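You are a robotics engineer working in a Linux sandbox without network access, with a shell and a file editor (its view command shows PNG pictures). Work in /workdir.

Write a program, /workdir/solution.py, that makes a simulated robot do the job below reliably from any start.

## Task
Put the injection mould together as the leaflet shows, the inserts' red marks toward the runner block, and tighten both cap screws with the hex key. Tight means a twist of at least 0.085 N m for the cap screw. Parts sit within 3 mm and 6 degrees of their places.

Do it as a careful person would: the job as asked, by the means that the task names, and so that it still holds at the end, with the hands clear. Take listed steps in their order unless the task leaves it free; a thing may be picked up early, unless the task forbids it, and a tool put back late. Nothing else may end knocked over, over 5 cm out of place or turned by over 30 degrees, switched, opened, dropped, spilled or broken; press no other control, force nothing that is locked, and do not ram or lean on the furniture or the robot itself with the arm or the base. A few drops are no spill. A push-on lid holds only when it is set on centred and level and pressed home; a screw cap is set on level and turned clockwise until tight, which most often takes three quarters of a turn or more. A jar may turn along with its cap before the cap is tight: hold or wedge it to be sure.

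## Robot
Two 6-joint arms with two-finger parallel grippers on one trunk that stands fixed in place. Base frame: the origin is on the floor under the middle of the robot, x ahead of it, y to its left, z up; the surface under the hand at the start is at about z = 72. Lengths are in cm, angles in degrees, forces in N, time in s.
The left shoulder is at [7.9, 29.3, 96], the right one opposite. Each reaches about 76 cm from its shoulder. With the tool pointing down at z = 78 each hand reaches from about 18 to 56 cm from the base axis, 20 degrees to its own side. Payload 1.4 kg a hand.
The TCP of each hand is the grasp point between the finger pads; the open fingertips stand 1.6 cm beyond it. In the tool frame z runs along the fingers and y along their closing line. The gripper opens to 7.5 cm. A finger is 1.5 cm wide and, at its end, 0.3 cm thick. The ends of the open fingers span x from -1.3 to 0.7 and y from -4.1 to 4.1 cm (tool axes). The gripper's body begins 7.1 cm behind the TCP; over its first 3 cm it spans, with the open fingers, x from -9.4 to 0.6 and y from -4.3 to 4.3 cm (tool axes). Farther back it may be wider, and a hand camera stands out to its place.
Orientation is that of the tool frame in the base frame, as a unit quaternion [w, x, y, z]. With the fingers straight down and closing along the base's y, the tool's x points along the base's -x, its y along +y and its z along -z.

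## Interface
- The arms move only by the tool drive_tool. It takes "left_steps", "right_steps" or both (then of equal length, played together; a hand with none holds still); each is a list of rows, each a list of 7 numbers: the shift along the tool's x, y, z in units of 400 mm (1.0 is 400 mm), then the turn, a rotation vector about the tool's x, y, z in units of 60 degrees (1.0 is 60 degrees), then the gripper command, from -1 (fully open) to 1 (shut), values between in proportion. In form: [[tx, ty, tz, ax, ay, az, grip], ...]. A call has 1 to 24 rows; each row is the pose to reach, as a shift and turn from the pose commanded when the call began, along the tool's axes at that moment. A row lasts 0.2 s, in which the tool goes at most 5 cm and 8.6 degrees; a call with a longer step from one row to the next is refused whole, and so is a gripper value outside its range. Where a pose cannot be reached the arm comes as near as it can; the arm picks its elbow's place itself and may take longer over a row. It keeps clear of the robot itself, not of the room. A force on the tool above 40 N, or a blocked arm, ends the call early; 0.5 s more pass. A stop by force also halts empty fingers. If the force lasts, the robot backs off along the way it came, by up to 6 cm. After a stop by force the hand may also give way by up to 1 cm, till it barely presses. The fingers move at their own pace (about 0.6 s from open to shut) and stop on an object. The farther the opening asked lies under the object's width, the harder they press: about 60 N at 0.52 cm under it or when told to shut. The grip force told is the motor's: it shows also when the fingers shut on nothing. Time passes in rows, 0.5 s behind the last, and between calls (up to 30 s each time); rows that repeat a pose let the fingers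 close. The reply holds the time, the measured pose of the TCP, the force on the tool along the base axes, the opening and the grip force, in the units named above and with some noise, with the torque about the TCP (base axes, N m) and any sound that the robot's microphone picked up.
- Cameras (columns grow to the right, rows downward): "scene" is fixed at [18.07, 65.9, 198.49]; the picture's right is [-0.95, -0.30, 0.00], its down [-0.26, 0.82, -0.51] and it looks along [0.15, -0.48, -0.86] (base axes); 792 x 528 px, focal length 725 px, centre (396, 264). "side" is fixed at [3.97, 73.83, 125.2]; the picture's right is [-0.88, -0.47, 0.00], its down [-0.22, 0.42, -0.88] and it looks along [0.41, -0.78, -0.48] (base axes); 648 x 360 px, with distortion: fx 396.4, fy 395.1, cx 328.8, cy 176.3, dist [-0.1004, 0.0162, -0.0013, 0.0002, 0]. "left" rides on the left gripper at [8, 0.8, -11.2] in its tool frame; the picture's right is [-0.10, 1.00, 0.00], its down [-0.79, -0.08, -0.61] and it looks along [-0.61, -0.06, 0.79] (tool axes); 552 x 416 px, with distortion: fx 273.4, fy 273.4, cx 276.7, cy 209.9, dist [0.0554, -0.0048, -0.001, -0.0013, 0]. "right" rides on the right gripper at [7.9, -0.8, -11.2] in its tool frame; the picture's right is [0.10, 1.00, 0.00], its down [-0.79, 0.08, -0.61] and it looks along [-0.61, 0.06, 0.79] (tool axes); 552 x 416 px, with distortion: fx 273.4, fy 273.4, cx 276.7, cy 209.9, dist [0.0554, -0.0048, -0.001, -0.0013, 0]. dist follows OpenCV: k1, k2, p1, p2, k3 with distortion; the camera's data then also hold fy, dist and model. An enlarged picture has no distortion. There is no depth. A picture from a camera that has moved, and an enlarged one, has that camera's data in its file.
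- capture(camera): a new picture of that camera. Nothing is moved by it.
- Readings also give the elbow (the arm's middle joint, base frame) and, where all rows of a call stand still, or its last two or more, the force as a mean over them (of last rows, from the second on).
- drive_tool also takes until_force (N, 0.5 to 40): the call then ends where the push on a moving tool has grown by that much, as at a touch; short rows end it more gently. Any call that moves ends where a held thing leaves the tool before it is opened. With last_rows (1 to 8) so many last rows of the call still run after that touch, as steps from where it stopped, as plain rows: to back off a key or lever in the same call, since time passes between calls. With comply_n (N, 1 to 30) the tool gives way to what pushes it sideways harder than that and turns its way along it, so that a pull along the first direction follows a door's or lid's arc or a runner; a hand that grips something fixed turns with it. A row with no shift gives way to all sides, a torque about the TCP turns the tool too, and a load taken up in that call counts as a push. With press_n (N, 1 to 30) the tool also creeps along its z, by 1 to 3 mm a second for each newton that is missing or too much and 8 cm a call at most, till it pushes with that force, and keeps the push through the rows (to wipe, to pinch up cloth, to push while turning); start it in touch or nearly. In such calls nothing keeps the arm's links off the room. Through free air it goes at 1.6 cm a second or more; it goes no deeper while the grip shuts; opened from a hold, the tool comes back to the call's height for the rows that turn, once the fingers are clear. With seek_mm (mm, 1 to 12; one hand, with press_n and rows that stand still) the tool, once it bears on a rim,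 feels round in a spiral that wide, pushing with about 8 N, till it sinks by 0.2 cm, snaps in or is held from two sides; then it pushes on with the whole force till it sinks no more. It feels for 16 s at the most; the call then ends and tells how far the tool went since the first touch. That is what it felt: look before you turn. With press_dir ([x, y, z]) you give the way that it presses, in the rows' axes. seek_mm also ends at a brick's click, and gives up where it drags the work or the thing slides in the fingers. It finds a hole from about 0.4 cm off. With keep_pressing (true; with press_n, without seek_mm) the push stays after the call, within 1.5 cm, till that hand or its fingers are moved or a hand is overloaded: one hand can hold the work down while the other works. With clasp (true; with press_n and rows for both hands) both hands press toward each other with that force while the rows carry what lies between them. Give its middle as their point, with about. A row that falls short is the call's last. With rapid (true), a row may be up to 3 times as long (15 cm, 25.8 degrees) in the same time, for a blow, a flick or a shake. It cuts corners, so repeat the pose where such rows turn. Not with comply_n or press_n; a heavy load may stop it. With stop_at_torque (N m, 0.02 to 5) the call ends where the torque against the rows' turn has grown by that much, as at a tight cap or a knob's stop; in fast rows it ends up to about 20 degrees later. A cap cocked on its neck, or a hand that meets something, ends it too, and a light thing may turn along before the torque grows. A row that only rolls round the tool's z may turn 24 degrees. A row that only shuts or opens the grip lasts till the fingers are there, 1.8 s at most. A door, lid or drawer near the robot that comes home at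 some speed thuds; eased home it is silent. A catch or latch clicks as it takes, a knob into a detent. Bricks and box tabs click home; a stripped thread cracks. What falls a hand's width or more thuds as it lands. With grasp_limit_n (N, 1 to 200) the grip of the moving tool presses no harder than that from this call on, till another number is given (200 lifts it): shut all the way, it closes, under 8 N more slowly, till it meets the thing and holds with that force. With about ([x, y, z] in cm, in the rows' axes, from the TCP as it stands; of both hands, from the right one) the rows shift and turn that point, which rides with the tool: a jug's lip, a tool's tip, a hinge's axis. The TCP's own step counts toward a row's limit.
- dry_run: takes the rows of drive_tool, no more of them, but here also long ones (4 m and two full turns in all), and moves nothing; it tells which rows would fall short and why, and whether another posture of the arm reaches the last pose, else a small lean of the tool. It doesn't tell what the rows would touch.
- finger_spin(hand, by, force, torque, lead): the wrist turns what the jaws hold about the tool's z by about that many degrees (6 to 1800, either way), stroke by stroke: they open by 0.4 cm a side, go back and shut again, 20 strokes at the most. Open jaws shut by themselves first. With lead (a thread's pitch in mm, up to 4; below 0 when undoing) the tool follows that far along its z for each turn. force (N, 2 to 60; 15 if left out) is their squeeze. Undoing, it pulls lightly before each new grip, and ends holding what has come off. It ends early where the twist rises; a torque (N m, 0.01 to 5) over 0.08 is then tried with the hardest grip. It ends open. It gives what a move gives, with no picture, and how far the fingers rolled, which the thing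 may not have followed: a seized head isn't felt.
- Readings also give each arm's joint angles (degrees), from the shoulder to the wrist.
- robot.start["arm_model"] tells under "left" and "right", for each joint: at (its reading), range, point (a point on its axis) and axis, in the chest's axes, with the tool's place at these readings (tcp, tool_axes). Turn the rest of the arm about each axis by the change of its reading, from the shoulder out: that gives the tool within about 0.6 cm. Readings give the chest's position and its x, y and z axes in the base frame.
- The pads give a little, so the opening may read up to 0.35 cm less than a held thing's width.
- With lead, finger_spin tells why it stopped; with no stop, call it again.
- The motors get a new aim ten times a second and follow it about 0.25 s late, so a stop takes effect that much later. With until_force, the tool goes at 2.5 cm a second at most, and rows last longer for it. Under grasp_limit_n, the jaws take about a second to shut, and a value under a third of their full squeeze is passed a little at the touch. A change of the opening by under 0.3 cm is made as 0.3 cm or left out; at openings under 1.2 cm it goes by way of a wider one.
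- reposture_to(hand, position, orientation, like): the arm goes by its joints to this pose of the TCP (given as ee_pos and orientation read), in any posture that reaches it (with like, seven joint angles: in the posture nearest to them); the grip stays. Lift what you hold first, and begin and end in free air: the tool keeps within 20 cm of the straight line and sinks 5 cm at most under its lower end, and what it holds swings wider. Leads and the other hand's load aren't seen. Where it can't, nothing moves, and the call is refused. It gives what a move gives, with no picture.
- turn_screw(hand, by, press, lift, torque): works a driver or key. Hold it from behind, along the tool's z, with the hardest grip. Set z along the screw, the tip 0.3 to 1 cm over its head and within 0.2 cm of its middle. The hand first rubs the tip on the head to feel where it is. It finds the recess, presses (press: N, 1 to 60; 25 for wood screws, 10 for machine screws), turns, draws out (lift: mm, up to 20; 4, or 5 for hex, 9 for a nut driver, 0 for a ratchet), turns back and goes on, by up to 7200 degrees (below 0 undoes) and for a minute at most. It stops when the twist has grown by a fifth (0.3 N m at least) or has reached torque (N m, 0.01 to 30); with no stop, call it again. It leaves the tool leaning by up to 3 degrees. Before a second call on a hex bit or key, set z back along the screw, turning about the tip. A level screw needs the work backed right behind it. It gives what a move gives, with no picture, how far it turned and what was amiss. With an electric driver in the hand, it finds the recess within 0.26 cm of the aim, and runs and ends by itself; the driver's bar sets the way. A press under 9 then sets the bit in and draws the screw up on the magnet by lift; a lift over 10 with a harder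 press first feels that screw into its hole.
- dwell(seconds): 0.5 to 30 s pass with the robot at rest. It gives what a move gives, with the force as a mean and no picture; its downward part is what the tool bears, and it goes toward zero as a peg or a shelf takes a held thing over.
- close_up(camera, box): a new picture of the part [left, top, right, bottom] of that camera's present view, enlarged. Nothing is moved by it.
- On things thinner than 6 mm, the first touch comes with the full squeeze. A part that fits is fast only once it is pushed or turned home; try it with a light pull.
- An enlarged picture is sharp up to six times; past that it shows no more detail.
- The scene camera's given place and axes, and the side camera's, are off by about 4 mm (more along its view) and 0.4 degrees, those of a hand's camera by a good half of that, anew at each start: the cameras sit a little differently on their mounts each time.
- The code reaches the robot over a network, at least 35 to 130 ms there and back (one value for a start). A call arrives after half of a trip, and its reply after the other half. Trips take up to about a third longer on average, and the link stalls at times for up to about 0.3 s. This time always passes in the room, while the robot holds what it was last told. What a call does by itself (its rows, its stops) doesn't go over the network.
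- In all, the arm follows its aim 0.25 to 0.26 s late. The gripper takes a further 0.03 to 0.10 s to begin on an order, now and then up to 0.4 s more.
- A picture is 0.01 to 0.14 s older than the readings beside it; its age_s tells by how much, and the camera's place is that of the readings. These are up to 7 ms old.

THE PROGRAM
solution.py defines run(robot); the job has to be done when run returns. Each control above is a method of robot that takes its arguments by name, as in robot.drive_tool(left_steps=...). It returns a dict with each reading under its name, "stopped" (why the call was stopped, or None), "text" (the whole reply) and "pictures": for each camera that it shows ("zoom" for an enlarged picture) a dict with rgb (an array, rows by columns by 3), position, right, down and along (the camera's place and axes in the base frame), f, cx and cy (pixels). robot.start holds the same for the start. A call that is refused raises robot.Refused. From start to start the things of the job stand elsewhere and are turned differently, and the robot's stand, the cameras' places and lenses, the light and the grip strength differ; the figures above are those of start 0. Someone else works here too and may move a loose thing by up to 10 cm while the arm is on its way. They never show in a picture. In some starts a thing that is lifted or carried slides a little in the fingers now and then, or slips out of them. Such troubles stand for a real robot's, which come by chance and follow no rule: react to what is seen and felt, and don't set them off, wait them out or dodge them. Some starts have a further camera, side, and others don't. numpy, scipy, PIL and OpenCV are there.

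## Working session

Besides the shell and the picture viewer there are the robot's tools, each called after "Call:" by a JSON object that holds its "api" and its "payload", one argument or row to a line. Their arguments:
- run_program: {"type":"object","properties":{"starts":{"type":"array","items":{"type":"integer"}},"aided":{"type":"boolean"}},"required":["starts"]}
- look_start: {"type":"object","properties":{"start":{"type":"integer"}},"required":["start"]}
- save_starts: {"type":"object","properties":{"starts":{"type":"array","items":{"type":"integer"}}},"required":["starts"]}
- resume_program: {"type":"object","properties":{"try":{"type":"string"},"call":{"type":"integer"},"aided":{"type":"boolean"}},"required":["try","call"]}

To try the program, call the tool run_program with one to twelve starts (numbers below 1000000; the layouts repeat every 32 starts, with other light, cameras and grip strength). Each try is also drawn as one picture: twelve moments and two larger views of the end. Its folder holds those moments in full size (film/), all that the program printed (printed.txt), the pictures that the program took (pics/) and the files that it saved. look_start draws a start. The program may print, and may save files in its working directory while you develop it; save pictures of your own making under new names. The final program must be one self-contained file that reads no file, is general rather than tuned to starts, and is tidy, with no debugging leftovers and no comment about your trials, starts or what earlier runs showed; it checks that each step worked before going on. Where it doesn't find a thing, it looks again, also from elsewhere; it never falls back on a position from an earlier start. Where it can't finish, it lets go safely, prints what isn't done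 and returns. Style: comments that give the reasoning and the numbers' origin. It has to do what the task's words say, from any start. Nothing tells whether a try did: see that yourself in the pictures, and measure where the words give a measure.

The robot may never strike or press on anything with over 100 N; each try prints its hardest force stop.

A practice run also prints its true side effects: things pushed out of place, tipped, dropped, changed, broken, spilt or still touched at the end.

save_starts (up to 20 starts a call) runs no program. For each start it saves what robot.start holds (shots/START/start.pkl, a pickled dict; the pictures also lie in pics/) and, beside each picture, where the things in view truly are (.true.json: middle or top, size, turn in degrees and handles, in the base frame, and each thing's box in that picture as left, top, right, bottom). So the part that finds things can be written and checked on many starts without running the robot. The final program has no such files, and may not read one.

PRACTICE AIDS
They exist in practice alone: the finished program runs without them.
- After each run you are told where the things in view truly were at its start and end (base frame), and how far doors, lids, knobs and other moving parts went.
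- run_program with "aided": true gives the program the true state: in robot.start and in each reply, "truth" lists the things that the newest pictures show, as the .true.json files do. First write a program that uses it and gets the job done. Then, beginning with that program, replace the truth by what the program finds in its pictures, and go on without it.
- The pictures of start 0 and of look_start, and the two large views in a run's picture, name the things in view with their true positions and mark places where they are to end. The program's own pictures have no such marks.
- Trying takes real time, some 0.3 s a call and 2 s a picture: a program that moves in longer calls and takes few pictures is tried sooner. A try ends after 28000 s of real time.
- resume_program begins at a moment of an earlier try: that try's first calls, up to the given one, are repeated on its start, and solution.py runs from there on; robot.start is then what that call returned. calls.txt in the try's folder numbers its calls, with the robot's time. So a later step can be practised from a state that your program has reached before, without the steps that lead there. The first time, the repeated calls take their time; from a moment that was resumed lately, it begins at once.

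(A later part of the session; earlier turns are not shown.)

```bash
cd /workdir; cat src/40_arm.py src/45_room.py
```

```text
# ---------------------------------------------------------------- one arm

# The chain of robot.start["arm_model"] in closed form. Joints: 0 turns the shoulder,
# 1 and 2 lift upper arm and forearm, 3 and 4 pitch and yaw the wrist, 5 rolls the hand.
UPPER_ARM, FOREARM, FOREARM_RISE, WRIST_DROP = 26.4, 24.5, 6.0, 7.4
TCP_FROM_WRIST = pose(DOWN, (-4.4, 0, -16.63))
JOINT_AXES = (2, 1, 1, 1, 0, 2)
LOWEST = np.array([-120, -60, 19, -86, -86, -116.0])    # the elbow is straight at 14
HIGHEST = np.array([120, 110, 170, 86, 86, 116.0])

# Measured joint by joint. Friction keeps a sliding joint so many degrees behind its aim, and
# more for each N m that it bears; a load that the motors don't know of bends it by SOFTNESS.
FRICTION, FRICTION_PER_LOAD = np.array([0.5, 0.63, 1.1, 1.5, 1.15, 1.05]), np.array([0, 0.15, 0, 0.34, 0.85, 0])
SOFTNESS = np.array([0.7, 0.7, 0.55, 4.4, 3.5, 5.7])
ARM_WEIGHTS = [(2, (8, 0, 4), 10), (3, (2, 0, -4), 4), (6, (-3, 0, -12), 9)]     # link, place on it, N
# A joint at rest is moved finely by a jerk of one row: it goes JERK_GAIN of what that exceeds JERK_FLOOR by.
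JERK_FLOOR = np.array([[0.7, 3.0, 1.4, 1.8, 1.35, 1.3], [0.7, 2.2, 1.4, 1.55, 1.35, 1.3]])    # backward, forward
JERK_GAIN = np.array([0.3, 0.35, 0.5, 0.35, 0.3, 0.35])
ROW_UNITS = np.array([40, 40, 40, 60, 60, 60.0])
# What the arm's fitted errors leave unexplained (cm, degrees), and the way over which it changes.
LOCAL_ERROR, LOCAL_RANGE = np.array([0.12] * 3 + [0.25] * 3), 25.0


def links(side, q):
    """The frames of the six links and of the tool, in the base frame."""
    offsets = [(6, 30 * side, 96), (2, 0, 0), (0, 0, UPPER_ARM), (FOREARM, 0, FOREARM_RISE), (0, 0, -WRIST_DROP), (0, 0, 0)]
    frames = [np.eye(4)]
    for axis, angle, offset in zip(JOINT_AXES, q - (0, 0, 90, 90, 0, 0), offsets):
        frames.append(frames[-1] @ pose(rot(angle * np.eye(3)[axis]), offset))
    return frames[1:] + [frames[-1] @ TCP_FROM_WRIST]


def joints_for(side, T):
    """The joint angles, elbow up, for tool poses in the base frame. Out of reach, the elbow is at its limit."""
    wrist = T @ inv(TCP_FROM_WRIST)
    R, (x, y, z) = wrist[..., :3, :3], np.moveaxis(wrist[..., :3, 3] - (6, 30 * side, 96), -1, 0)
    swivel = np.arctan2(y, x)
    c, s = np.cos(swivel)[..., None], np.sin(swivel)[..., None]
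    ahead, across = c * R[..., 0, :] + s * R[..., 1, :], c * R[..., 1, :] - s * R[..., 0, :]
    pitch = np.arctan2(ahead[..., 2], R[..., 2, 2])
    x, z = np.hypot(x, y) - 2 + WRIST_DROP * np.sin(pitch), z + WRIST_DROP * np.cos(pitch)
    forearm = np.hypot(FOREARM, FOREARM_RISE)
    c = (x * x + z * z - UPPER_ARM ** 2 - forearm ** 2) / (2 * UPPER_ARM * forearm)
    straight = np.arctan2(FOREARM_RISE, FOREARM)
    bend = np.clip(np.arccos(np.clip(c, -1, 1)), LOWEST[2] * RAD - straight, HIGHEST[2] * RAD - straight)
    lift = np.arctan2(x, z) - np.arctan2(forearm * np.sin(bend), UPPER_ARM + forearm * c)
    elbow = bend + straight
    return np.stack([swivel, lift, elbow, pitch + np.pi - lift - elbow, np.arcsin(np.clip(-across[..., 2], -1, 1)),
                     np.arctan2(across[..., 0], across[..., 1])], -1) / RAD


def leeway(q):
    """Degrees to the nearest joint's limit, below 0 where a pose is out of reach."""
    return np.minimum(q - LOWEST, HIGHEST - q).min(-1) - 0.01


def slopes(function, size):
    """How each of a function's arguments twists the pose that it returns."""
    back = inv(function(np.zeros(size)))
    return np.array([twist(back @ function(step)) / 0.01 for step in 0.01 * np.eye(size)]).T


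class Arm:
    """Drives one arm, and keeps track of where its tool truly is in the station's frame.

    The motors' readings are some degrees off. A Kalman filter, fed by the hand's camera,
    holds the robot's place at the station, an offset for each joint, and a local remainder.
    """

    def __init__(self, robot, name):
        self.robot, self.name, self.side = robot, name, 1 if name == "left" else -1
        self.parked = np.array([25.0 * self.side, -5, 115, 65, 0, 0])     # drawn in at its own side, 15 cm over the table
        self.read(robot.start)
        self.lens = robot.start["pictures"][name]
        self.mount = inv(self.flange(self.q)) @ given_pose(self.lens)
        self.base, self.offsets, self.local = np.eye(4), np.zeros(6), np.zeros(6)
        self.doubt = np.diag(np.r_[2, 2, 0.4, 0.6, 0.6, 1.5, 1, 1.5, 2, 3, 3, 3.5, LOCAL_ERROR] ** 2)
        self.seen_at, self.unrest = self.q, 0.0             # play and flex change at every move
        self.located = False
        self.aim, self.grip = None, -1.0
        self.floor = JERK_FLOOR.copy()                      # learnt in use
        self.held, self.held_width = None, 0.0
        self.grasp = self.gripped = None                    # the held part's pose in the tool's frame, now and at first

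    # ---- where the arm is

    def read(self, reply):
        self.reply = reply
        angles, side = reply[self.name + "_joint angles"], self.side
        q = np.array([-side * angles[0], angles[1], angles[3], angles[4], side * (angles[5] - 90), side * angles[6]])
        # The angles come in tenths of a degree; the TCP's reading is finer.
        T = self.flange(q)
        J = T[:3, :3] @ slopes(lambda d: self.flange(q + d), 6)[:3]
        gap = np.array(reply[self.name + "_ee_pos"]) - T[:3, 3]
        self.q = q + J.T @ np.linalg.solve(J @ J.T + 0.15 * np.eye(3), gap)
        self.opening = reply[self.name + "_opening"]

    def flange(self, q):
        """The tool's pose as the robot reckons it."""
        return links(self.side, q)[-1]

    def tool(self, q=None, change=np.zeros(18)):
        """The tool's true pose, now or at other readings."""
        q = self.q if q is None else q
        shoulder = shift(6, 30 * self.side, 96)
        base = self.base @ shoulder @ from_twist(change[:6]) @ inv(shoulder)
        return base @ self.flange(q + self.offsets + change[6:12]) @ from_twist(self.local + change[12:])

    def joints(self, T):
        """The readings at which the tool truly is at T (one pose or many)."""
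        return joints_for(self.side, inv(self.base) @ T @ inv(from_twist(self.local))) - self.offsets

    def camera(self):
        return self.tool() @ self.mount

    def camera_doubt(self):
        """The covariance of the camera's pose, and how the filter's state moves that pose."""
        moved = twist(inv(self.flange(self.seen_at)) @ self.flange(self.q))
        fade = np.exp(-(norm(moved[:3]) + 0.25 * norm(moved[3:])) / LOCAL_RANGE - self.unrest)
        self.seen_at, self.unrest = self.q, 0.01
        self.local = self.local * fade
        scale = np.r_[np.ones(12), np.full(6, fade)]
        self.doubt = self.doubt * np.outer(scale, scale)
        self.doubt[12:, 12:] += np.diag(LOCAL_ERROR ** 2) * (1 - fade ** 2)
        H = slopes(lambda change: self.tool(change=change) @ self.mount, 18)
        return H @ self.doubt @ H.T, H

    def correct(self, seen, information, covariance, H):
        """Takes in a camera pose that was fitted with this covariance as its tie."""
        gain = self.doubt @ H.T @ np.linalg.inv(covariance)
        change = gain @ twist(inv(self.camera()) @ seen)
        after = np.linalg.inv(np.linalg.inv(covariance) + information / 2)
        self.doubt = self.doubt - gain @ (covariance - after) @ gain.T
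        shoulder = shift(6, 30 * self.side, 96)
        self.base = self.base @ shoulder @ from_twist(change[:6]) @ inv(shoulder)
        self.offsets, self.located = self.offsets + change[6:12], True
        self.local = twist(inv(self.base @ self.flange(self.q + self.offsets)) @ seen @ inv(self.mount))

    # ---- driving

    def call(self, control, **arguments):
        try:
            return getattr(self.robot, control)(**arguments)
        except self.robot.Refused as refusal:
            raise Setback(f"the robot refused {control}: {refusal}") from None

    def relax(self):
        """Sets the aim to where the arm stands. Rows count from the aim, so it has to be known.
        Where that is refused, it is taken to be about there already, as it is after a stop."""
        T, self.aim, self.unrest = self.flange(self.q), self.q, self.unrest + 1
        x, y, z, w = Rotation.from_matrix(T[:3, :3]).as_quat().tolist()
        with suppress(Setback):
            self.read(self.call("reposture_to", hand=self.name, position=T[:3, 3].tolist(), orientation=[w, x, y, z],
                                like=self.reply[self.name + "_joint angles"]))

    def loads(self, q):
        """The torques (N m) that the arm's own weight, and what it holds, put on the joints."""
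        frames = links(self.side, q + self.offsets)

        def torques(link, place, weight):
            point = at(frames[link], place)
            return np.array([-weight * np.cross(F[:3, axis], point - F[:3, 3])[2] / 100 * (joint <= link)
                             for joint, (F, axis) in enumerate(zip(frames, JOINT_AXES))])
        held = torques(6, at(self.grasp, self.held.kind.middle), self.held.kind.weight) if self.held else 0
        return sum(torques(*w) for w in ARM_WEIGHTS), held

    def friction(self):
        return FRICTION + FRICTION_PER_LOAD * np.abs(sum(self.loads(self.q)))

    def sag(self, q):
        """How far the joints give: the motors carry all but a twentieth of the arm, and nothing of its load."""
        own, held = self.loads(q)
        return SOFTNESS * (own / 20 + held)

    def drive(self, aims, **options):
        """Plays joint aims, a row each, or more where a step is too long. False if it was stopped or fell short."""
        if self.aim is None:
            self.relax()
        limit = (3 if options.get("rapid") else 1) * np.array([4.7, 8.2])
        rows = [self.aim]
        self.unrest += 0.15 if options.get("rapid") else 0.6
        for aim in aims:
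            aim = np.clip(aim - self.sag(aim), LOWEST - 1.5, HIGHEST + 1.5)
            step = twist(inv(self.flange(rows[-1])) @ self.flange(aim))
            parts = int(max(norm(step[:3]) / limit[0], norm(step[3:]) / limit[1])) + 1
            rows += list(np.linspace(rows[-1], aim, parts + 1)[1:])
        for k in range(1, len(rows), 24):
            back = inv(self.flange(self.aim))
            steps = [[*(twist(back @ self.flange(q)) / ROW_UNITS).tolist(), self.grip] for q in rows[k:k + 24]]
            self.aim = None
            self.read(self.call("drive_tool", **{self.name + "_steps": steps}, **options))
            if not self.reply["stopped"] and "out of reach" not in self.reply["text"]:
                self.aim = rows[k:k + 24][-1]
            if self.held is not None and self.opening < self.held_width - 0.25:
                part, self.held = self.held, None
                part.T = self.tool() @ self.grasp
                raise Setback(f"the {part.kind.name} has slipped out of the fingers")
            if self.aim is None:
                return False
        return True

    def follow(self, path, **options):
        """Goes along a path of joint angles, each joint's aim ahead by its friction."""
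        path = np.array([self.q] + list(path))
        way = np.sign(np.diff(path, axis=0)) * (np.abs(path - path[0]).max(0) > 0.1)
        aims = path[1:] + way * self.friction()
        return self.drive([*aims, aims[-1], path[-1]], **options)

    def arrive(self, path, within):
        """Follows a path, and makes sure that the hand is no more than so many cm short of its end."""
        begin, end = self.tool()[:3, 3], self.tool(path[-1])[:3, 3]
        if not self.follow(path) and self.reply["stopped"]:
            raise Setback(f"the {self.name} arm was stopped: {self.reply['stopped']}")
        short = end - self.tool()[:3, 3]
        if short @ unit(end - begin) > within or norm(short) > 2.8:
            self.relax()
            raise Setback(f"the {self.name} arm is caught on something")

    def line(self, T, step):
        """Joint angles along the straight line to T, a step (cm) apart."""
        begin = self.tool()
        change = twist(inv(begin) @ T)
        n = int(max(norm(change[:3]), norm(change[3:]) / 4) / step) + 1
        poses = np.array([begin @ from_twist(change * k / n) for k in range(1, n + 1)])
        return np.clip(self.joints(poses), LOWEST, HIGHEST)

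    def jerk(self, change):
        """Moves the joints by about so much, and learns from how far they went."""
        before, way = self.q, np.sign(change) * (np.abs(change) > 0.015)
        floor = ((change > 0).astype(int), range(6))
        wanted = np.minimum(np.abs(change), 0.5)
        self.drive([before + way * (self.floor[floor] + wanted / JERK_GAIN), before + way * wanted], rapid=True)
        went = (self.q - before) * way
        short = (wanted - went) / JERK_GAIN + 0.15 * (went < 0.02)
        self.floor[floor] += 0.35 * np.clip(short, -0.7, 0.7) * np.abs(way)
        self.floor += 0.03 * (JERK_FLOOR - self.floor)

    def sweep(self, point):
        """How each joint moves a point of the tool (cm a degree), and turns the tool about the upright."""
        T = self.tool()
        J = slopes(lambda d: self.tool(self.q + d) @ shift(point), 6)
        return np.r_[T[:3, :3] @ J[:3], [T[2, :3] @ J[3:]]]

    def miss(self, T, point):
        """How far a point of the tool is from its place at T, and how far the tool is turned."""
        now = self.tool()
        return np.r_[at(T, point) - at(now, point), rotvec(T[:3, :3] @ now[:3, :3].T)[2]]

    def nudge(self, miss, sweep, within):
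        """One jerk of the wrist against a miss (two ways and a turn), unless that is within the tolerance."""
        tolerance = np.array(within)[[0, 0, 1]]
        miss, J = miss / tolerance, sweep[:, 3:] / tolerance[:, None]
        if max(norm(miss[:2]), abs(miss[2])) < 1:
            return False
        change = np.linalg.solve(J.T @ J + weights(2, 2, 2), J.T @ miss)
        self.jerk(np.r_[0, 0, 0, change * (np.abs(change) * np.linalg.norm(J, axis=0) > 0.35)])
        return True

    def set_grip(self, opening, **options):
        """The gripper may begin half a second late, so this waits till the fingers are there or stand still."""
        self.grip = float(np.clip(1 - opening / 3.75, -1, 1))
        self.drive([self.q], **options)
        for _ in range(3):
            before = self.opening
            if abs(before - opening) > 0.2:
                self.drive([self.q])
            if abs(self.opening - before) < 0.05:
                break

    # ---- looking

    def picture(self, points=None, border=1.0):
        """A picture of the hand's camera, enlarged round some points if they are given."""
        if points is None:
            picture = self.call("capture", camera=self.name)["pictures"][self.name]
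        else:
            whole = View(self.lens, self.camera())
            uv, size = whole.project(points), np.array([whole.width, whole.height])
            extent = uv.max(0) - uv.min(0) + 2 * border * whole.scale(np.mean(points, 0))
            half = size / 2 * np.clip((extent / size).max(), 1 / 6, 1)
            middle = np.clip((uv.max(0) + uv.min(0)) / 2, half, size - half)
            corners = np.r_[middle - half, middle + half].round().astype(int).tolist()
            picture = self.call("close_up", camera=self.name, box=corners)["pictures"]["zoom"]
        view = View(picture, self.camera())
        view.hiders = [Body(hand_shape(round(self.opening, 1)), inv(self.mount), margin=0.12)]
        return view
# ---------------------------------------------------------------- keeping clear

# What stands round the station, in its frame and a little enlarged: the trolley's tray
# that overhangs the table, the leaflet on its stand, and the wall.
FURNITURE = [box((7, 90), (50.5, 110), (33, 42)), box((10, 90), (58, 110), (-5, 42)),
             Solid([(x, y, z) for y in (-27, 25) for x, z in ((22.5, -1), (35.5, 27), (50, 27), (50, -1))]),
             box(span(90), (-90, -59.2), (-5, 90))]
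# The beam that carries the arms, the mast on it and the shoulders, in the base frame.
TRUNK = ([box((-7, 16.6), span(43), (80, 86)), box((-7, 6), span(6), (86, 170))]
         + [box((0, 12.5), span(5.5, 30 * side), (86, 101)) for side in (1, -1)])
# Balls that cover the arm: the link, the place on it, and the radius.
ARM_BALLS = ([(1, (0, 0, z), 4.5) for z in (19, 26.4)] + [(2, (x, 0, 6), 3.8) for x in (4, 9, 14, 19)]
             + [(3, (0, 0, 0), 4.2), (3, (6, 0, -WRIST_DROP), 3.8), (4, (0, 0, 0), 3.5), (5, (0, 0, -4), 3.3)])


@functools.lru_cache(None)
def hand_points(opening, side):
    """Points on the hand, each with the room that it needs: more far from the fingertips,
    since an error in the hand's lean shows there."""
    rim = np.array([(0.6, -6.1, 2.9), (0.6, -3.5, 1.75), (0.6, -1.13, 0.77), (0.6, 1.6, 0.3), (-0.5, 1.6, 0.3), (-1.4, 0.7, 0.45),
                    (-3.05, -1.7, 0.9), (-5.1, -3.5, 1.2), (-7, -4.5, 1.2), (-9.4, -5.1, 1.0)])
    rim = np.r_[rim, (rim[1:] + rim[:-1]) / 2]
    points = [(x, way * (opening / 2 + t), z) for x, z, thickness in rim for t in (0, thickness) for way in (-1, 1)]
    points += itertools.product((-9.4, -6, -2.5, 0.6), (-5, -2.5, 0, 2.5, 5), (-7,))
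    points += itertools.product((-9.4, 0.6), (-5, 5), (-10,))
    points = np.array(points)
    room = 0.04 * np.linalg.norm(points - (0, 0, 1.6), axis=1)
    camera = [(8.3, 0.8 * side, -11.5, 1.9), (5, 0.5 * side, -11.5, 0.9)]
    return np.r_[np.c_[points, room], camera]


def arm_balls(arm, q):
    frames = links(arm.side, q + arm.offsets)
    return np.array([[*at(arm.base, at(frames[link], place)), radius] for link, place, radius in ARM_BALLS])


class Surroundings:
    """All that one arm, with what it holds, has to keep clear of. Alone, it counts on the other arm's making way."""

    def __init__(self, bench, arm, ignore=None, alone=False):
        self.arm = arm
        other = bench.other(arm)
        parts = [p for p in bench.parts if p.T is not None and p is not ignore and p is not arm.held]
        self.ground = Crowd([(s, np.eye(4)) for s in bench.mat.shape.solids])
        self.things = Crowd([(s, b.T) for b in [bench.racks, bench.bolster] + parts for s in b.shape.solids]
                            + [(s, np.eye(4)) for s in FURNITURE] + [(s, arm.base) for s in TRUNK])
        self.small = np.concatenate([p.points() for p in parts] + [at(bench.racks.T, bench.racks.shape.edges[::12, :3])])
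        q = other.parked if alone else other.q
        hand = at(other.tool(q), [(-4.4, 0, -7), (0, 0, -1), (8, 0, -11)])
        self.balls = np.r_[arm_balls(other, q), np.c_[hand, (7, 5, 3)]]

    def room(self, q, opening, load=True):
        """How far (cm) the arm at these readings is from the ground, and from all else."""
        arm, opening = self.arm, round(opening, 1)
        T, hand = arm.tool(q), hand_points(opening, arm.side)
        balls = np.r_[np.c_[at(T, hand[:, :3]), hand[:, 3]], arm_balls(arm, q) + (0, 0, 0, 0.5)]
        if load and arm.held is not None:
            balls = np.r_[balls, np.pad(at(T @ arm.grasp, arm.held.kind.points), ((0, 0), (0, 1)))]
        centres, radii = balls[:, :3], balls[:, 3]
        near = at(inv(T), self.small[np.linalg.norm(self.small - T[:3, 3], axis=1) < 14])
        room = [(self.things.clearance(centres) - radii).min(),
                (np.linalg.norm(centres[::3, None] - self.balls[:, :3], axis=2) - radii[::3, None] - self.balls[:, 3]).min() - 3]
        room += [s.clearance(near).min() for s in hand_shape(opening).solids if len(near)]
        return (self.ground.clearance(centres) - radii).min(), min(room)

    def passable(self, a, b, margin=1.6):
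        """Whether the straight way between two sets of joint angles is free. The margin covers the
        lag and play of a moving arm; where an end is tighter, the way may not be tighter still."""
        n = int(np.abs((b - a) * (1, 1, 0.8, 0.5, 0.4, 0.25)).sum() / 2) + 2
        way, begin = np.linspace(a, b, n + 1), min(*self.room(a, self.arm.opening), 0)
        for k in sorted(range(1, n), key=lambda k: -(k & -k)):      # coarse to fine
            if min(self.room(way[k], self.arm.opening)) < min(margin, begin + 0.3 * k, 0.3 * (n - k)):
                return False
        return True

    def route(self, goal):
        """Joint angles to pass through on the way to the goal, or None."""
        arm = self.arm
        if self.passable(arm.q, goal):
            return [goal]
        ways = [[arm.joints(shift(0, 0, rise) @ arm.tool(q)) for q in (arm.q, goal)] for rise in (3, 6, 10, 15)]
        chance = np.random.default_rng(0)
        for size in np.linspace(0.3, 2, 150):
            # Drawing the upper arm back both lifts the hand and brings it in.
            change = size * chance.normal((0, -12, 3, 0, 0, 0), (6, 10, 10, 12, 6, 12))
            ways.append([arm.q + change, goal + change] if chance.random() < 0.6 else [(arm.q + goal) / 2 + 1.5 * change])
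        for way in ways:
            way = [q for q in way if leeway(q) > 0 and min(self.room(q, arm.opening)) > 1.6]
            if way and all(self.passable(a, b) for a, b in zip([arm.q] + way, way + [goal])):
                return way + [goal]
        return None
```

```bash
cd /workdir; cat src/47_plan.py src/50_bench.py
```

```text
# ---------------------------------------------------------------- which hand, which grasp, and where to change it

HOVER = 3.5        # the hand comes down and goes up over this height, straight
CARRY_COST = 6     # of one more picking up and setting down, against the costs below


# Where the hand can't come square to a part, it may come askew: the closing jaws turn the part, or the soft wrist gives.
SKEW_COST = 15
SKEWS = ([pose(rot(7 * way), 0.2 * Z) for way in circle(1.0, n=4)] + [turn(angle * Z) for angle in (-15, 15)])


class Move:
    """One carry: the part's pose at either end is turned so that the grasp fits it as it is.
    The hand takes the part as if that lay at `seems`."""

    def __init__(self, arm, grasp, begin, end, opening, last, seems=None):
        self.arm, self.grasp, self.begin, self.end, self.opening, self.last = arm, grasp, begin, end, opening, last
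        self.approach = grasp.G if seems is None else inv(begin) @ seems @ grasp.G


def pose_costs(arm, T):
    """Favours an upright hand with level jaws, and joints well inside their ranges."""
    lean = np.arccos(np.clip(-T[..., 2, 2], -1, 1)) / RAD
    sideways = np.arcsin(np.clip(T[..., 2, 1], -1, 1)) / RAD
    q = arm.joints(T)
    spare = np.minimum(leeway(q), leeway(arm.joints(shift(0, 0, HOVER) @ T)))
    cost = (lean / 35) ** 2 + (sideways / 14) ** 2 + 3 * np.clip(1 - spare / 14, 0, 1) ** 2 + 0.3 * (q[..., 5] / 90) ** 2
    cost += (np.maximum(52 - q[..., 2], 0) / 7) ** 2     # a nearly straight elbow swings far for a small step
    lowest = (T[..., 2, :] @ np.array([(-9.4, 0, -5.1, 1), (9.5, 0, -10, 1)]).T).min(-1) - 5 * np.abs(T[..., 2, 1])
    return np.where((spare > 2) & (lean < 62) & (np.abs(sideways) < 24) & (lowest > TABLE), cost, NEVER)


def hand_room(around, T, width):
    """The widest useful opening for taking or leaving a part at this tool pose, and the cost of
    being cramped or of having something in the camera's way."""
    heights = [around.arm.joints(shift(0, 0, rise) @ T) for rise in (0, HOVER / 2, HOVER)]
    best, shut = (NEVER, None), around.room(heights[0], width, load=False)
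    sight = np.linspace([around.arm.tool(q) @ around.arm.mount[:, 3] for q in heights], T @ np.r_[PADS, 1], 24)
    blind = 8 * (around.things.clearance(sight[:-2, :, :3].reshape(-1, 3)).min() < 0.25)
    for spare, cost in ((1.8, blind), (1.2, blind + 0.5), (0.7, blind + 1.5)):
        opening = min(width + spare, 7.5)
        ground, room = np.min([around.room(q, opening, load=False) for q in heights] + [shut], 0)
        if ground > -0.35 and room > 0.02:      # a fingertip that meets the table only makes the grip shallower
            best = min(best, (cost + 4 * max(0.0, 1 - room / 0.5) + 60 * max(0.0, -0.15 - ground), opening), key=lambda b: b[0])
            if room > 0.5 and ground > -0.15:
                break
    return best


def stopovers(bench, part, count=4):
    """Poses on the mat for laying a part down: clear of all else, and handy for the arms."""
    things = Crowd([(s, b.T) for b in [bench.racks, bench.bolster] + bench.lying_about(part) for s in b.shape.solids])
    grid = np.array([(x, y, 0.3) for x in np.arange(-13, 14) for y in np.arange(-39, 40)])
    edge = np.minimum(np.minimum(grid[:, 0] - MAT_X[0], MAT_X[1] - grid[:, 0]), MAT_Y[1] - np.abs(grid[:, 1]))
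    room = np.minimum(things.clearance(grid), edge + 1) - min(part.kind.radius, 4)
    ahead = at(inv(bench.arms[0].base), grid)
    far = np.max([np.hypot(ahead[:, 0] - 6, ahead[:, 1] - 30 * side) for side in (1, -1)], 0)
    score = np.minimum(room, 4.5) - 0.25 * np.maximum(far - 46, 0) - 0.5 * np.maximum(29 - ahead[:, 0], 0)
    score[room < 1] = -NEVER
    spots = []
    while len(spots) < count and score.max() > -NEVER:
        spots.append(grid[score.argmax()] * (1, 1, 0))
        score[np.linalg.norm(grid - spots[-1], axis=1) < 7] = -NEVER
    poses = [shift(spot) @ S @ rest for spot, rest in itertools.product(spots, part.kind.rests)
             for S in about_axis(1 if part.kind.round and abs(rest[2, 2]) > 0.9 else 12)]
    return [T for T in poses if things.clearance(at(T, part.kind.skin)).min() > 1]


def plan_moves(bench, part, goal, shunned=()):
    """The cheapest carries, four at most, that take the part to the goal; None if there are none.
    Reach is tested for all poses at once, room only for those that a plan would use."""
    kind = part.kind
    begins = [part.T] + [shift(part.middle()) @ skew @ shift(-part.middle()) @ part.T for skew in SKEWS]
    stops, end = begins + [goal] + stopovers(bench, part), len(begins)
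    ways = list(itertools.product(bench.arms, kind.grasps))
    poses = np.array(stops)[:, None] @ kind.turns                    # stop, turn
    cost = np.stack([pose_costs(arm, poses @ grasp.G) + grasp.cost / 2 for arm, grasp in ways], 1)
    if kind is not KEY:
        cost[end] += np.array([grasp.mould for _, grasp in ways])[:, None]
    cost[end, :, poses[end, :, 2, 2] * goal[2, 2] < 0] = NEVER
    cost[:end] += 3 * np.array([list(shunned).count(way) for way in ways])[:, None]
    cost[1:end] += SKEW_COST
    around = {arm: Surroundings(bench, arm, ignore=part, alone=True) for arm in bench.arms}
    openings = {}
    for _ in range(1500):
        best = cost.min(2)                                           # stop, way
        reached, came = np.where(np.arange(len(stops)) < end, 0, np.inf), {}
        for _ in range(4):
            leaving = reached[:, None] + best
            arriving = leaving.min(0) + best + CARRY_COST
            for stop in np.flatnonzero(arriving.min(1) < reached - 1e-6):
                way = arriving[stop].argmin()
                came[stop] = (leaving[:, way].argmin(), way)
            reached = np.minimum(reached, arriving.min(1))
        if reached[end] >= NEVER:
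            return None
        chain, stop = [], end
        while stop >= end:
            before, way = came[stop]
            chain.insert(0, [(s, way, cost[s, way].argmin()) for s in (before, stop)])
            stop = before
        untested = [key for ends in chain for key in ends if key not in openings]
        if not untested:
            return [Move(*ways[a[1]], poses[a[0] * (a[0] >= end), a[2]], poses[b[0], b[2]], (openings[a], openings[b]),
                         b[0] == end, poses[a[0], a[2]]) for a, b in chain]
        for key in untested:
            arm, grasp = ways[key[1]]
            cramped, openings[key] = hand_room(around[arm], poses[key[0], key[2]] @ grasp.G, grasp.width)
            cost[key] += cramped
    return None
# ---------------------------------------------------------------- the bench

PADS = np.array([0, 0, 1.1])       # where the fingers hold things, in the tool's frame
# How a held part may lie off the pose in which it was gripped, about the pads: it can't move along the closing line.
HELD_FAST, SLIPPED = spread(0.06, 0.03, 0.04, 0.5, 1.2, 0.6), spread(0.25, 0.04, 0.3, 1, 7, 1.5)


class Bench:
    def __init__(self, robot):
        self.robot = robot
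        self.arms = [Arm(robot, "left"), Arm(robot, "right")]
        self.mat, self.racks, self.bolster = (Body(s(), np.eye(4)) for s in (mat_shape, racks_shape, bolster_shape))
        self.fixtures, self.mat.margin = [self.mat, self.racks, self.bolster], -0.15
        self.leaflet = Body(leaflet_shape(), np.eye(4))
        self.parts = [Part(kind) for kind in PARTS]
        self.chance = np.random.default_rng(0)
        for arm in self.arms:       # a first guess, till the station has been found: in the middle of the arms' reach
            arm.base = shift(-44, 14, -72.8)

    def other(self, arm):
        return self.arms[arm is self.arms[0]]

    def lying_about(self, *but):
        held = [arm.held for arm in self.arms]
        return [p for p in self.parts if p.T is not None and p not in held and p not in but]

    # ---- moving

    def travel(self, arm, q):
        way = Surroundings(self, arm).route(q) if leeway(q) > 0 else None
        if way is None:
            raise Setback(f"no free way for the {arm.name} arm")
        path = [arm.q]
        for corner in way:
            # Rows of about 3 cm or 7 degrees; a rest at each corner keeps the lagging arm from cutting it.
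            n = int(np.abs((corner - path[-1]) / (4, 4, 5, 6, 6, 7)).max()) + 1
            ease = np.linspace(0, 1, n + 3)[1:]
            path += list(path[-1] + np.outer(ease - 0.1 * np.sin(2 * np.pi * ease), corner - path[-1]))
        arm.arrive(path[1:], 2.5)

    def go(self, arm, T):
        self.park(self.other(arm))
        self.travel(arm, arm.joints(T))

    def park(self, arm):
        if np.abs(arm.q - arm.parked).max() > 5:
            self.travel(arm, arm.parked)

    # ---- seeing

    def missing(self):
        return [p for p in self.parts if p.T is None]

    def measure_mount(self, arm):
        """The camera sits some millimetres off its given place; the fingertips show where."""
        arm.set_grip(3.2)
        fingers = Body(hand_shape(round(arm.opening, 2)), np.eye(4))
        view = arm.picture(at(arm.tool(), [(0.6, -2.4, 1.6), (0.6, 2.4, 1.6), (0.6, 0, -2.5)]), 0.6)
        view.T, view.hiders = arm.mount, []
        found = align(view, [fingers], spread(0.25, 0.25, 0.35, 0.2, 0.2, 0.2), [], camera=True)[1] > 0.7
        if found:
            arm.mount = view.T
        return found

    def look(self, arm, points=None, border=1.0):
        """Takes a picture, and sets the arm's pose right by what it shows of the station."""
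        covariance, H = arm.camera_doubt()
        view = arm.picture(points, border)
        if arm.held is not None:
            view.hiders.append(Body(arm.held.shape, inv(arm.mount) @ arm.grasp, margin=0.15))
        # A scrap of the mat's edge in an enlarged picture would mislead more than it tells.
        marks = self.fixtures[points is not None:] + [p for p in self.lying_about() if p.fitted and not p.kind.round]
        # The fit searches across the picture; at first the camera may also be rolled farther than it reaches.
        for roll in (0,) if arm.located else (0, -3, 3, -6, 6, -9, 9):
            view.T = arm.camera() @ turn(roll * Z)
            good, share, information = align(view, marks, covariance, self.lying_about(*marks), camera=True)
            view.located = good > 20 and share > 0.45 if arm.located else good > 100 and share > 0.65
            if view.located:
                break
        if view.located:
            arm.correct(view.T, information, covariance, H)
        view.T = arm.camera()
        return view

    def track(self, view, part, doubt):
        """Sets a part's pose right from a picture. False, and no change, if it isn't about there."""
        before = part.T
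        good, share, information = align(view, [part], doubt, self.fixtures + self.lying_about(part))
        if good < 12 or share < 0.5:
            part.T = before
            return False
        part.doubt = np.linalg.inv(np.linalg.inv(doubt) + information / 2)
        return True

    def measure_grasp(self, arm, view):
        """Sets the held part's pose in the hand right. False if it isn't seen there any more."""
        part, view.hiders = arm.held, view.hiders[:1]
        fits = []
        for doubt in (HELD_FAST, SLIPPED):
            part.T = arm.tool() @ arm.gripped
            if self.track(view, part, carried(doubt, inv(arm.gripped) @ shift(PADS))):
                fits.append((part.match - 0.12 * (doubt is SLIPPED), doubt is SLIPPED, part.T))
            if part.match > 0.75 or part.seen < 70:
                break
        if fits:
            _, slipped, part.T = max(fits, key=lambda f: f[0])
            arm.grasp = inv(arm.tool()) @ part.T
            if slipped:
                arm.gripped = arm.grasp
        part.T = arm.tool() @ arm.grasp
        return bool(fits) or part.shape.polished
```

```bash
cd /workdir; cat src/55_finding.py
```

```text
# ---------------------------------------------------------------- finding the station and the parts

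TABLE_AREA = ((-19.5, 24.0), (-56.0, 54.0))     # where a loose part can be, in front of the leaflet
DIRECTIONS = 8


class Evidence:
    """For each pixel and each direction, how much speaks for an edge there that nothing known explains."""

    def __init__(self, view, level, outlined=(), covered=()):
        self.view, self.level = view, level
        angles = np.arange(DIRECTIONS) * np.pi / DIRECTIONS
        across = (edge_response(view, level) @ np.float32([np.cos(angles), np.sin(angles)])) ** 2
        known = np.zeros(across.shape[:2], np.uint8)
        for body in outlined:
            for u, v in self.pixels(Outline(view, body, [], most=3000).uv):
                cv2.circle(known, (int(u), int(v)), 3, 1, -1)
        for body, T in [(b, b.T) for b in covered] + [(b, view.T @ b.T) for b in view.hiders]:
            for solid in body.shape.solids:
                if at(inv(view.T) @ T, solid.corners)[:, 2].min() > 1:
                    hull = cv2.convexHull(self.pixels(view.project(at(T, solid.corners))))
                    cv2.polylines(cv2.fillConvexPoly(known, hull, 1), [hull], True, 1, 7)
        across[known > 0] = 0
        self.across = cv2.dilate(across, np.ones((3, 3)))
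        # An edge of a shape gains where the picture has one, and loses where the picture is plain.
        gain = np.where(known[..., None] > 0, -0.1, self.across - 0.35).transpose(2, 0, 1)
        self.border = 60
        self.gain = np.pad(gain, ((0, 0), (self.border,) * 2, (self.border,) * 2), constant_values=-0.1).astype(np.float32)

    def pixels(self, uv):
        return np.round((uv + 0.5) / self.level - 0.5).astype(np.int32)

    def has_corners(self, points, reach):
        """Whether edges of two directions lie within reach (cm) of each point: a shadow's or a table's edge has one."""
        found = []
        for point, (u, v) in zip(points, self.pixels(self.view.project(points))):
            n = int(reach * self.view.scale(point) / self.level)
            best = self.across[max(v - n, 0):v + n + 1, max(u - n, 0):u + n + 1].max((0, 1), initial=0)
            found.append(np.minimum(best, np.roll(best, DIRECTIONS // 2)).max() > 0.42)
        return np.array(found, bool)

    def scores(self, shape, poses, reach):
        """How well a shape fits at each pose, shifted across the view by up to reach (cm); and those shifted poses."""
        view, eye, middle = self.view, self.view.T[:3, 3], poses[:, :3, 3].mean(0)
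        eyes = np.einsum("hji,hj->hi", poses[:, :3, :3], eye - poses[:, :3, 3])
        edges = np.array([visible_edges(shape, tuple(e)) for e in np.round(6 * unit(eyes)).tolist()])
        local = inv(view.T) @ poses
        begin, end = (view.pixels((p @ local[:, :3, :3].transpose(0, 2, 1) + local[:, None, :3, 3]).reshape(-1, 3))
                      for p in (edges[..., :3], edges[..., :3] + edges[..., 3:]))
        along, scale = end - begin, view.scale(middle)
        direction = np.round(np.arctan2(-along[:, 0], along[:, 1]) / np.pi * DIRECTIONS).astype(int) % DIRECTIONS
        n = min(int(reach * scale / self.level / 2) + 1, self.border // 4)
        _, rows, columns = self.gain.shape
        u, v = np.clip(self.pixels(begin) + self.border, 2 * n, (columns - 1 - 2 * n, rows - 1 - 2 * n)).T
        shifts = 2 * np.array(list(itertools.product(range(-n, n + 1), repeat=2)))
        index = ((direction * rows + v) * columns + u).astype(np.int32)[:, None] + (shifts @ (1, columns)).astype(np.int32)
        length = (np.linalg.norm(along, axis=1) / scale).astype(np.float32).reshape(len(poses), 1, -1)
        total = (length @ self.gain.take(index).reshape(len(poses), -1, len(shifts)))[:, 0]
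        moved = poses.copy()
        moved[:, :3, 3] = view.on_level(view.project(middle) + self.level * shifts, middle[2])[total.argmax(1)] - middle + poses[:, :3, 3]
        return total.max(1), moved


@functools.lru_cache(None)
def visible_edges(shape, toward):
    """Sixty-four pieces (beginning, extent) of the edges that a shape shows to a far eye."""
    eye = 30 * unit(toward)
    edges = shape.seen_from(eye)
    edges = edges[::max(1, len(edges) // 400)] * np.r_[np.ones(10), max(1, len(edges) // 400)]
    for solid in shape.solids:
        edges = edges[~solid.hides(edges[:, :3], eye, -0.04)]
    way = np.cumsum(edges[:, 10])
    picked = edges[np.searchsorted(way, (np.arange(64) + 0.5) / 64 * way[-1])]
    return np.c_[picked[:, :3], picked[:, 3:6] * way[-1] / 64]


def find_station(bench):
    """Looks for the bolster with the right hand's camera, and takes the station's frame from it."""
    arm = bench.arms[1]
    for y, lean in ((-16, 15), (-8, 22), (-26, 8)):
        bench.travel(arm, joints_for(arm.side, pose(rot(-lean * Y) @ DOWN, (33, y, 97))))
        view = arm.picture()
        evidence, found = Evidence(view, 2), []
        grid = np.array([(x, y, 0) for x in range(-15, 16, 3) for y in range(-24, 25, 3)], float)
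        for spot in grid[view.inside(view.project(grid), 20)]:
            poses = np.array([pose(rot(yaw * Z), spot) for yaw in range(-24, 25, 3)])
            scores, poses = evidence.scores(bench.bolster.shape, poses, 1.8)
            found.append((scores.max(), poses[scores.argmax()]))
        for _, T in sorted(found, key=lambda f: -f[0])[:3]:
            view.T = inv(T) @ arm.camera()
            good, share, information = align(view, bench.fixtures, spread(0.7, 0.7, 1, 2, 2, 2), [], camera=True)
            if good > 150 and share > 0.65:
                # How much of the turn is the station's and how much the arm's error is left to the filter.
                arm.base = shift(view.T[:3, 3] - arm.camera()[:3, 3]) @ arm.base
                arm.correct(view.T, information, *arm.camera_doubt())
                bench.arms[0].base = arm.base
                return
    raise Setback("the bolster is nowhere to be seen")


def support(bench, points):
    """The height of what lies under each point: the table, the mat, or the top of what is fixed on it."""
    level = np.full(len(points), TABLE)
    for body in bench.fixtures + [p for p in bench.parts if p.fitted and not p.kind.round]:
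        for solid in body.shape.solids:
            corners = at(body.T, solid.corners)
            over = ((points[:, :2] > corners[:, :2].min(0)) & (points[:, :2] < corners[:, :2].max(0))).all(1)
            level[over] = np.maximum(level[over], corners[:, 2].max())
    return level


def way_off_mat(point, reach):
    """The direction across the mat's edge, if that is within reach of the point."""
    beyond = np.array([MAT_X[0] - point[0], point[0] - MAT_X[1], MAT_Y[0] - point[1], point[1] - MAT_Y[1]])
    return (-X, X, -Y, Y)[beyond.argmax()] if abs(beyond.max()) < reach else None


def ways_to_lie(part, spot):
    """A part across the mat's edge is tilted, a pin there maybe against it. Only one that was lost can have fallen."""
    kind = part.kind
    lies, outward = np.r_[kind.lies, kind.fallen[:None if part.lost else 0]], way_off_mat(spot, min(kind.radius, 6) + 1)
    if outward is None:
        return lies
    tilts = (0, 4, 8, 13) if kind is PLATE else (-16, 0, 9, 18, 30) if kind.radius < 2 else (0, 9, 18)
    return np.concatenate([turn(tilt * np.cross(Z, outward)) @ lies for tilt in tilts])


def best_unlike(kind, scores, poses, count):
    """The best-scored poses, no two of them turned alike."""
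    found = []
    for _ in range(count):
        best = scores.argmax()
        found.append((scores[best], kind, poses[best]))
        alike = np.einsum("hij,sij->hs", poses[:, :3, :3], (poses[best] @ kind.turns)[:, :3, :3]).max(1) > 2.92
        scores = np.where(alike, -np.inf, scores)
    return found


def guesses(evidence, parts, spot, reach, count=1):
    """The likeliest (score, kind, pose) of a part that is seen against this spot of the ground."""
    eye, found = evidence.view.T[:3, 3], []
    for kind, part in parts.items():
        poses = ways_to_lie(part, spot)
        middles = poses[:, :3, :3] @ kind.middle
        poses[:, :3, 3] = spot + np.outer(middles[:, 2] + poses[:, 2, 3], (eye - spot) / (eye - spot)[2]) - middles
        found += best_unlike(kind, *evidence.scores(kind.shape, poses, reach), count)
    return sorted(found, key=lambda f: -f[0])


def resting_doubt(part, sideways, turned, upward=0.05):
    """How unsure a lying part's pose is: it stays on what it rests on, and that is level except at the mat's edge."""
    tilted = 0.8 if way_off_mat(part.middle(), part.kind.radius) is None else max(0.8, turned / 1.5)
    return carried(spread(sideways, sideways, upward, tilted, tilted, turned), inv(part.T) @ shift(part.middle()))


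def settle(bench, part, way):
    """Moves a part that was seen along a line till it rests on something. Where all
    under it is level, it can only lie in one of its kind's ways, and is set so."""
    kind = part.kind
    for _ in range(3):
        skin = at(part.T, kind.skin)
        level = support(bench, skin)
        part.T = shift(way / way[2] * (level - skin[:, 2]).max()) @ part.T
        up = kind.ups[(kind.ups @ part.T[2, :3]).argmax()]
        if kind.round:      # it may have rolled by any angle
            up = np.r_[unit(part.T[2, :2]) * norm(up[:2]), up[2]]
        if np.ptp(level) < 0.1 and angle_between(up, part.T[2, :3]) < 9:
            part.T = part.T @ turn_about(kind.middle, swing(up, part.T[2, :3]))


def colour(view, points):
    return np.median(view.sample(view.project(points)[None])[0], 0) + 5


def has_its_colours(view, part):
    """Copper and brass are warm; pins, screws, ring and key nearly black; steel is neither warm nor the mat's green."""
    inside = np.concatenate([s.centre + k * (s.corners - s.centre) for s in part.shape.solids for k in (0.2, 0.5, 0.8)])
    red, green, blue = colour(view, at(part.T, inside))
    if part.kind in (BRASS, RUNNER):
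        return red > 1.35 * blue
    dark = red + green + blue < 2.1 * np.median(view.rgb[::8, ::8])
    return red < 1.35 * blue and (dark if part.kind in (CORE, SCREW, RING, KEY) else green < 0.57 * (red + blue) or part.shape.polished)


def marks_agree(view, part):
    """Whether an insert's red marks show where its pose has them; one that stands shows them from all sides."""
    red, green, _ = colour(view, at(part.T, [(-1.9, y, 2.42) for y in (-1.3, -1, -0.7, 0.7, 1, 1.3)]))
    return part.kind is not INSERT or (red > 1.1 * green if part.T[2, 2] > 0.8 else part.lost)


def certainty(bench, view, part):
    """The share of a fitted part's edges that the picture shows, lessened if one of its sides is
    wanting (a long straight edge would pass for a block) or if much of it is out of sight."""
    outline, points = view.outlines[0], part.points()
    sides = [outline.good[facing].mean() for way in circle(1.0, n=8)[:, :2]
             for facing in [outline.normal @ way > 0.6] if facing.sum() > 5]
    shown = (view.inside(view.project(points)) & ~view.hidden(points, bench.fixtures[1:] + bench.lying_about(part))).mean()
    return has_its_colours(view, part) * marks_agree(view, part) * min(part.match, min(sides, default=0) + 0.35, shown + 0.3)


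def sought(bench):
    """For each kind, a missing part that may lie loose."""
    return {p.kind: p for p in sorted(bench.missing(), key=lambda p: p.lost) if p.lost or not p.kind.homes}


def identify(bench, arm, points, least):
    """Settles in an enlarged picture which missing part lies about these points, and how.
    Tells whether something was seen there that is worth another look."""
    missing = sought(bench)
    for _ in range(2):
        view = arm.picture(points, 1.5)
        eye, middle = view.T[:3, 3], (points.min(0) + points.max(0)) / 2
        spot = view.on_level(view.project(middle), points[:, 2].min())[0]
        evidence = Evidence(view, max(1.0, view.scale(middle) / 15), bench.fixtures, bench.lying_about())
        fits = []
        for score, kind, T in guesses(evidence, missing, spot, 1.0, 8):
            part = missing[kind]
            part.T = T
            if score > 0 and len(fits) < 8 and has_its_colours(view, part) and bench.track(view, part, resting_doubt(part, 0.15, 4, 0.15)):
                settle(bench, part, eye - middle)
                if bench.track(view, part, resting_doubt(part, 0.05, 2)):
                    fits.append(((part.match - 0.6 - 0.06 * part.has_fallen()) * part.length, certainty(bench, view, part), part, part.T))
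            part.T = None
        if not fits:
            return False
        _, sure, part, T = max(fits, key=lambda f: (f[1] > least, f[0]))
        points = at(T, part.kind.points)
        if view.inside(view.project(points)).all():
            break
    if sure > least:
        part.T, part.only_view = T, None
        settle(bench, part, eye - middle)
        if way_off_mat(part.middle(), part.kind.radius + 0.7) is not None or part.lost:
            part.only_view = view
    return 0.4 < sure <= least


def in_plain_view(view, points, bodies=()):
    uv = view.project(points)
    near = np.linalg.norm(points - view.T[:3, 3], axis=1) < 42
    return near & view.inside(uv, 14) & (uv[:, 1] < 0.55 * view.height) & ~view.hidden(points, list(bodies))


def detect(bench, arm, view, least):
    """Finds what missing parts this picture shows: in their racks first, then lying loose. Returns the doubtful places."""
    for part in bench.missing():
        for T in part.kind.homes:
            points = at(T, part.kind.points)
            if in_plain_view(view, points).mean() > 0.9 and all(norm(p.middle() - at(T, part.kind.middle)) > 1 for p in bench.lying_about()):
                part.T, near = T, arm.picture(points)
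                if bench.track(near, part, spread(0.15, 0.15, 0.05, 1, 1, 1)) and part.match > least - 0.15 and has_its_colours(near, part):
                    break
                part.T = None
    missing = sought(bench)
    evidence = Evidence(view, 1, bench.fixtures, bench.lying_about() + [bench.leaflet])
    spots = table_grid(bench, 2.0)
    spots = spots[in_plain_view(view, spots) & ((spots[:, 2] <= 0) | any(p.lost for p in bench.missing()))]
    found = [g for spot in spots[evidence.has_corners(spots, 1.8)] for g in guesses(evidence, missing, spot, 1.1)]
    tried, doubtful = [], []
    for score, kind, T in sorted(found, key=lambda f: -f[0]):
        middle = at(T, kind.middle)
        if score < 0.6 or len(tried) > 9:
            break
        taken = any(min(s.clearance(at(inv(p.T), middle)) for s in p.shape.solids) < 0.8 for p in bench.lying_about())
        if (not taken and all(norm(middle - other) > 2 for other in tried)
                and any(p.kind is kind for p in bench.missing()) and has_its_colours(view, Part(kind, T))):
            tried.append(middle)
            if identify(bench, arm, at(T, kind.points), least):
                doubtful.append(middle)
    return doubtful


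def table_grid(bench, step):
    grid = np.array([(x, y, 0) for x in np.arange(*TABLE_AREA[0], step) for y in np.arange(*TABLE_AREA[1], step)])
    grid[:, 2] = support(bench, grid)
    return grid


def look_toward(bench, spot, variety, arms, unlike=None):
    """Takes a camera to where it has the spot 26 cm off and clear of the fingers, and
    if possible from another side than the eye `unlike`. Returns its arm, or None."""
    options, around = [], {arm: Surroundings(bench, arm, alone=True) for arm in arms}
    for arm in arms:
        sight = at(arm.mount, 26 * unit([0, -0.42, 1]))
        poses = np.array([pose(R, spot - R @ sight) for R in
                          (rot(yaw * Z) @ rot(-lean * Y) @ DOWN for yaw in range(-120, 121, 15) for lean in (-12, 0, 12, 24, 36))])
        costs = pose_costs(arm, poses) + variety * bench.chance.random(len(poses)) + np.abs(arm.joints(poses) - arm.q).max(1) / 150
        if unlike is not None:
            costs += 60 * np.maximum(unit((poses @ arm.mount)[:, :3, 3] - spot) @ unit(unlike - spot) - 0.6, 0) ** 2
        options += [(cost, arm, T) for cost, T in zip(costs, poses) if cost < NEVER and T[2, 3] > 9]
    free = ((arm, T) for _, arm, T in sorted(options, key=lambda o: o[0]) if min(around[arm].room(arm.joints(T), arm.opening)) > 3)
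    for arm, T in itertools.islice(free, 3):
        try:
            bench.go(arm, T)
            return arm
        except Setback as setback:
            print(setback)
    return None


def second_look(bench, part):
    """One picture doesn't tell whether a part is on the mat, beside it or tilted over its edge.
    A second one from another side does. If that shows no such part, it counts as lost."""
    kind, first, middle = part.kind, part.only_view, part.middle()
    sight = unit(middle - first.T[:3, 3])
    points = np.r_[part.points() + sight, part.points() - sight]
    for count in range(3):
        arm = look_toward(bench, middle, 2.5 * count, bench.arms, first.T[:3, 3])
        if arm is None or not bench.look(arm).located:
            continue
        views, others = [first, arm.picture(points)], bench.lying_about(part)
        evidence = [Evidence(v, max(1.0, v.scale(middle) / 15), bench.fixtures, others) for v in views]
        turned = ways_to_lie(part, middle)
        turned[:, :3, 3] = middle - turned[:, :3, :3] @ kind.middle
        layers = [shift(depth * sight) @ turned for depth in np.arange(-1.2, 1.3, 0.3)]
        scores = np.concatenate([sum(e.scores(kind.shape, poses, 0.2)[0] for e in evidence) for poses in layers])
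        fits = []
        for _, _, T in best_unlike(kind, scores, np.concatenate(layers), 6):
            part.T = T
            fit(views, [part], part, T, np.linalg.inv(resting_doubt(part, 0.3, 9, 0.3)), bench.fixtures + others, 14)
            T, sure, worth = part.T, [], 0
            for view in views:      # each camera's place is a little off, so each picture is judged by itself
                seen = bench.track(view, part, spread(0.05, 0.05, 0.05, 0.3, 0.3, 0.3))
                sure.append(certainty(bench, view, part) if seen else 0)
                part.T, worth = T, worth + (part.match - 0.5 - 0.06 * part.has_fallen()) * part.length
            if min(sure) > 0.6:
                fits.append((worth, T))
        if fits:
            part.T, part.only_view = max(fits, key=lambda f: f[0])[1], None
            seen = part.T
            settle(bench, part, Z)
            if part.T[2, 3] > seen[2, 3] + 0.2:      # it doesn't rest on the mat's edge but leans against it
                part.T = seen
            return
    part.T, part.only_view, part.lost = None, None, True


def search(bench, enough, near, rounds=3):
    """Looks over the table, from a place outward, till enough() has been found. Each round
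    looks from other sides, and is a little less particular."""
    def settled():
        if enough():
            for part in bench.lying_about():
                if part.only_view is not None:
                    second_look(bench, part)
        return enough()
    cells = table_grid(bench, 3.0)
    neighbours = np.linalg.norm(cells[:, None] - cells, axis=2) < 9
    for count in range(rounds):
        unseen, doubtful, second_looks = np.ones(len(cells), bool), [], 0
        while (doubtful or unseen.any()) and not settled():
            again = bool(doubtful)
            if again:
                spot, second_looks = doubtful.pop(), second_looks + 1
            else:
                worth = (neighbours @ unseen.astype(float)) * unseen * np.exp(-np.linalg.norm(cells - near, axis=1) / 20)
                spot = cells[worth.argmax()]
            unseen &= np.linalg.norm(cells - spot, axis=1) > 5
            arm = look_toward(bench, spot, 2.5 * (count + again), bench.arms)
            if arm is not None:
                view = bench.look(arm)
                doubtful += detect(bench, arm, view, 0.76 - 0.06 * count)
                doubtful = [d for k, d in enumerate(doubtful) if second_looks < 8 and all(norm(d - e) > 4 for e in doubtful[:k])
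                            and not (again and norm(d - spot) < 4) and all(norm(d - p.middle()) > 2.5 for p in bench.lying_about())]
                unseen &= ~in_plain_view(view, cells + 0.5 * Z, bench.fixtures[1:] + bench.lying_about())
        for part in bench.missing():
            part.lost = True
    return settled()
```

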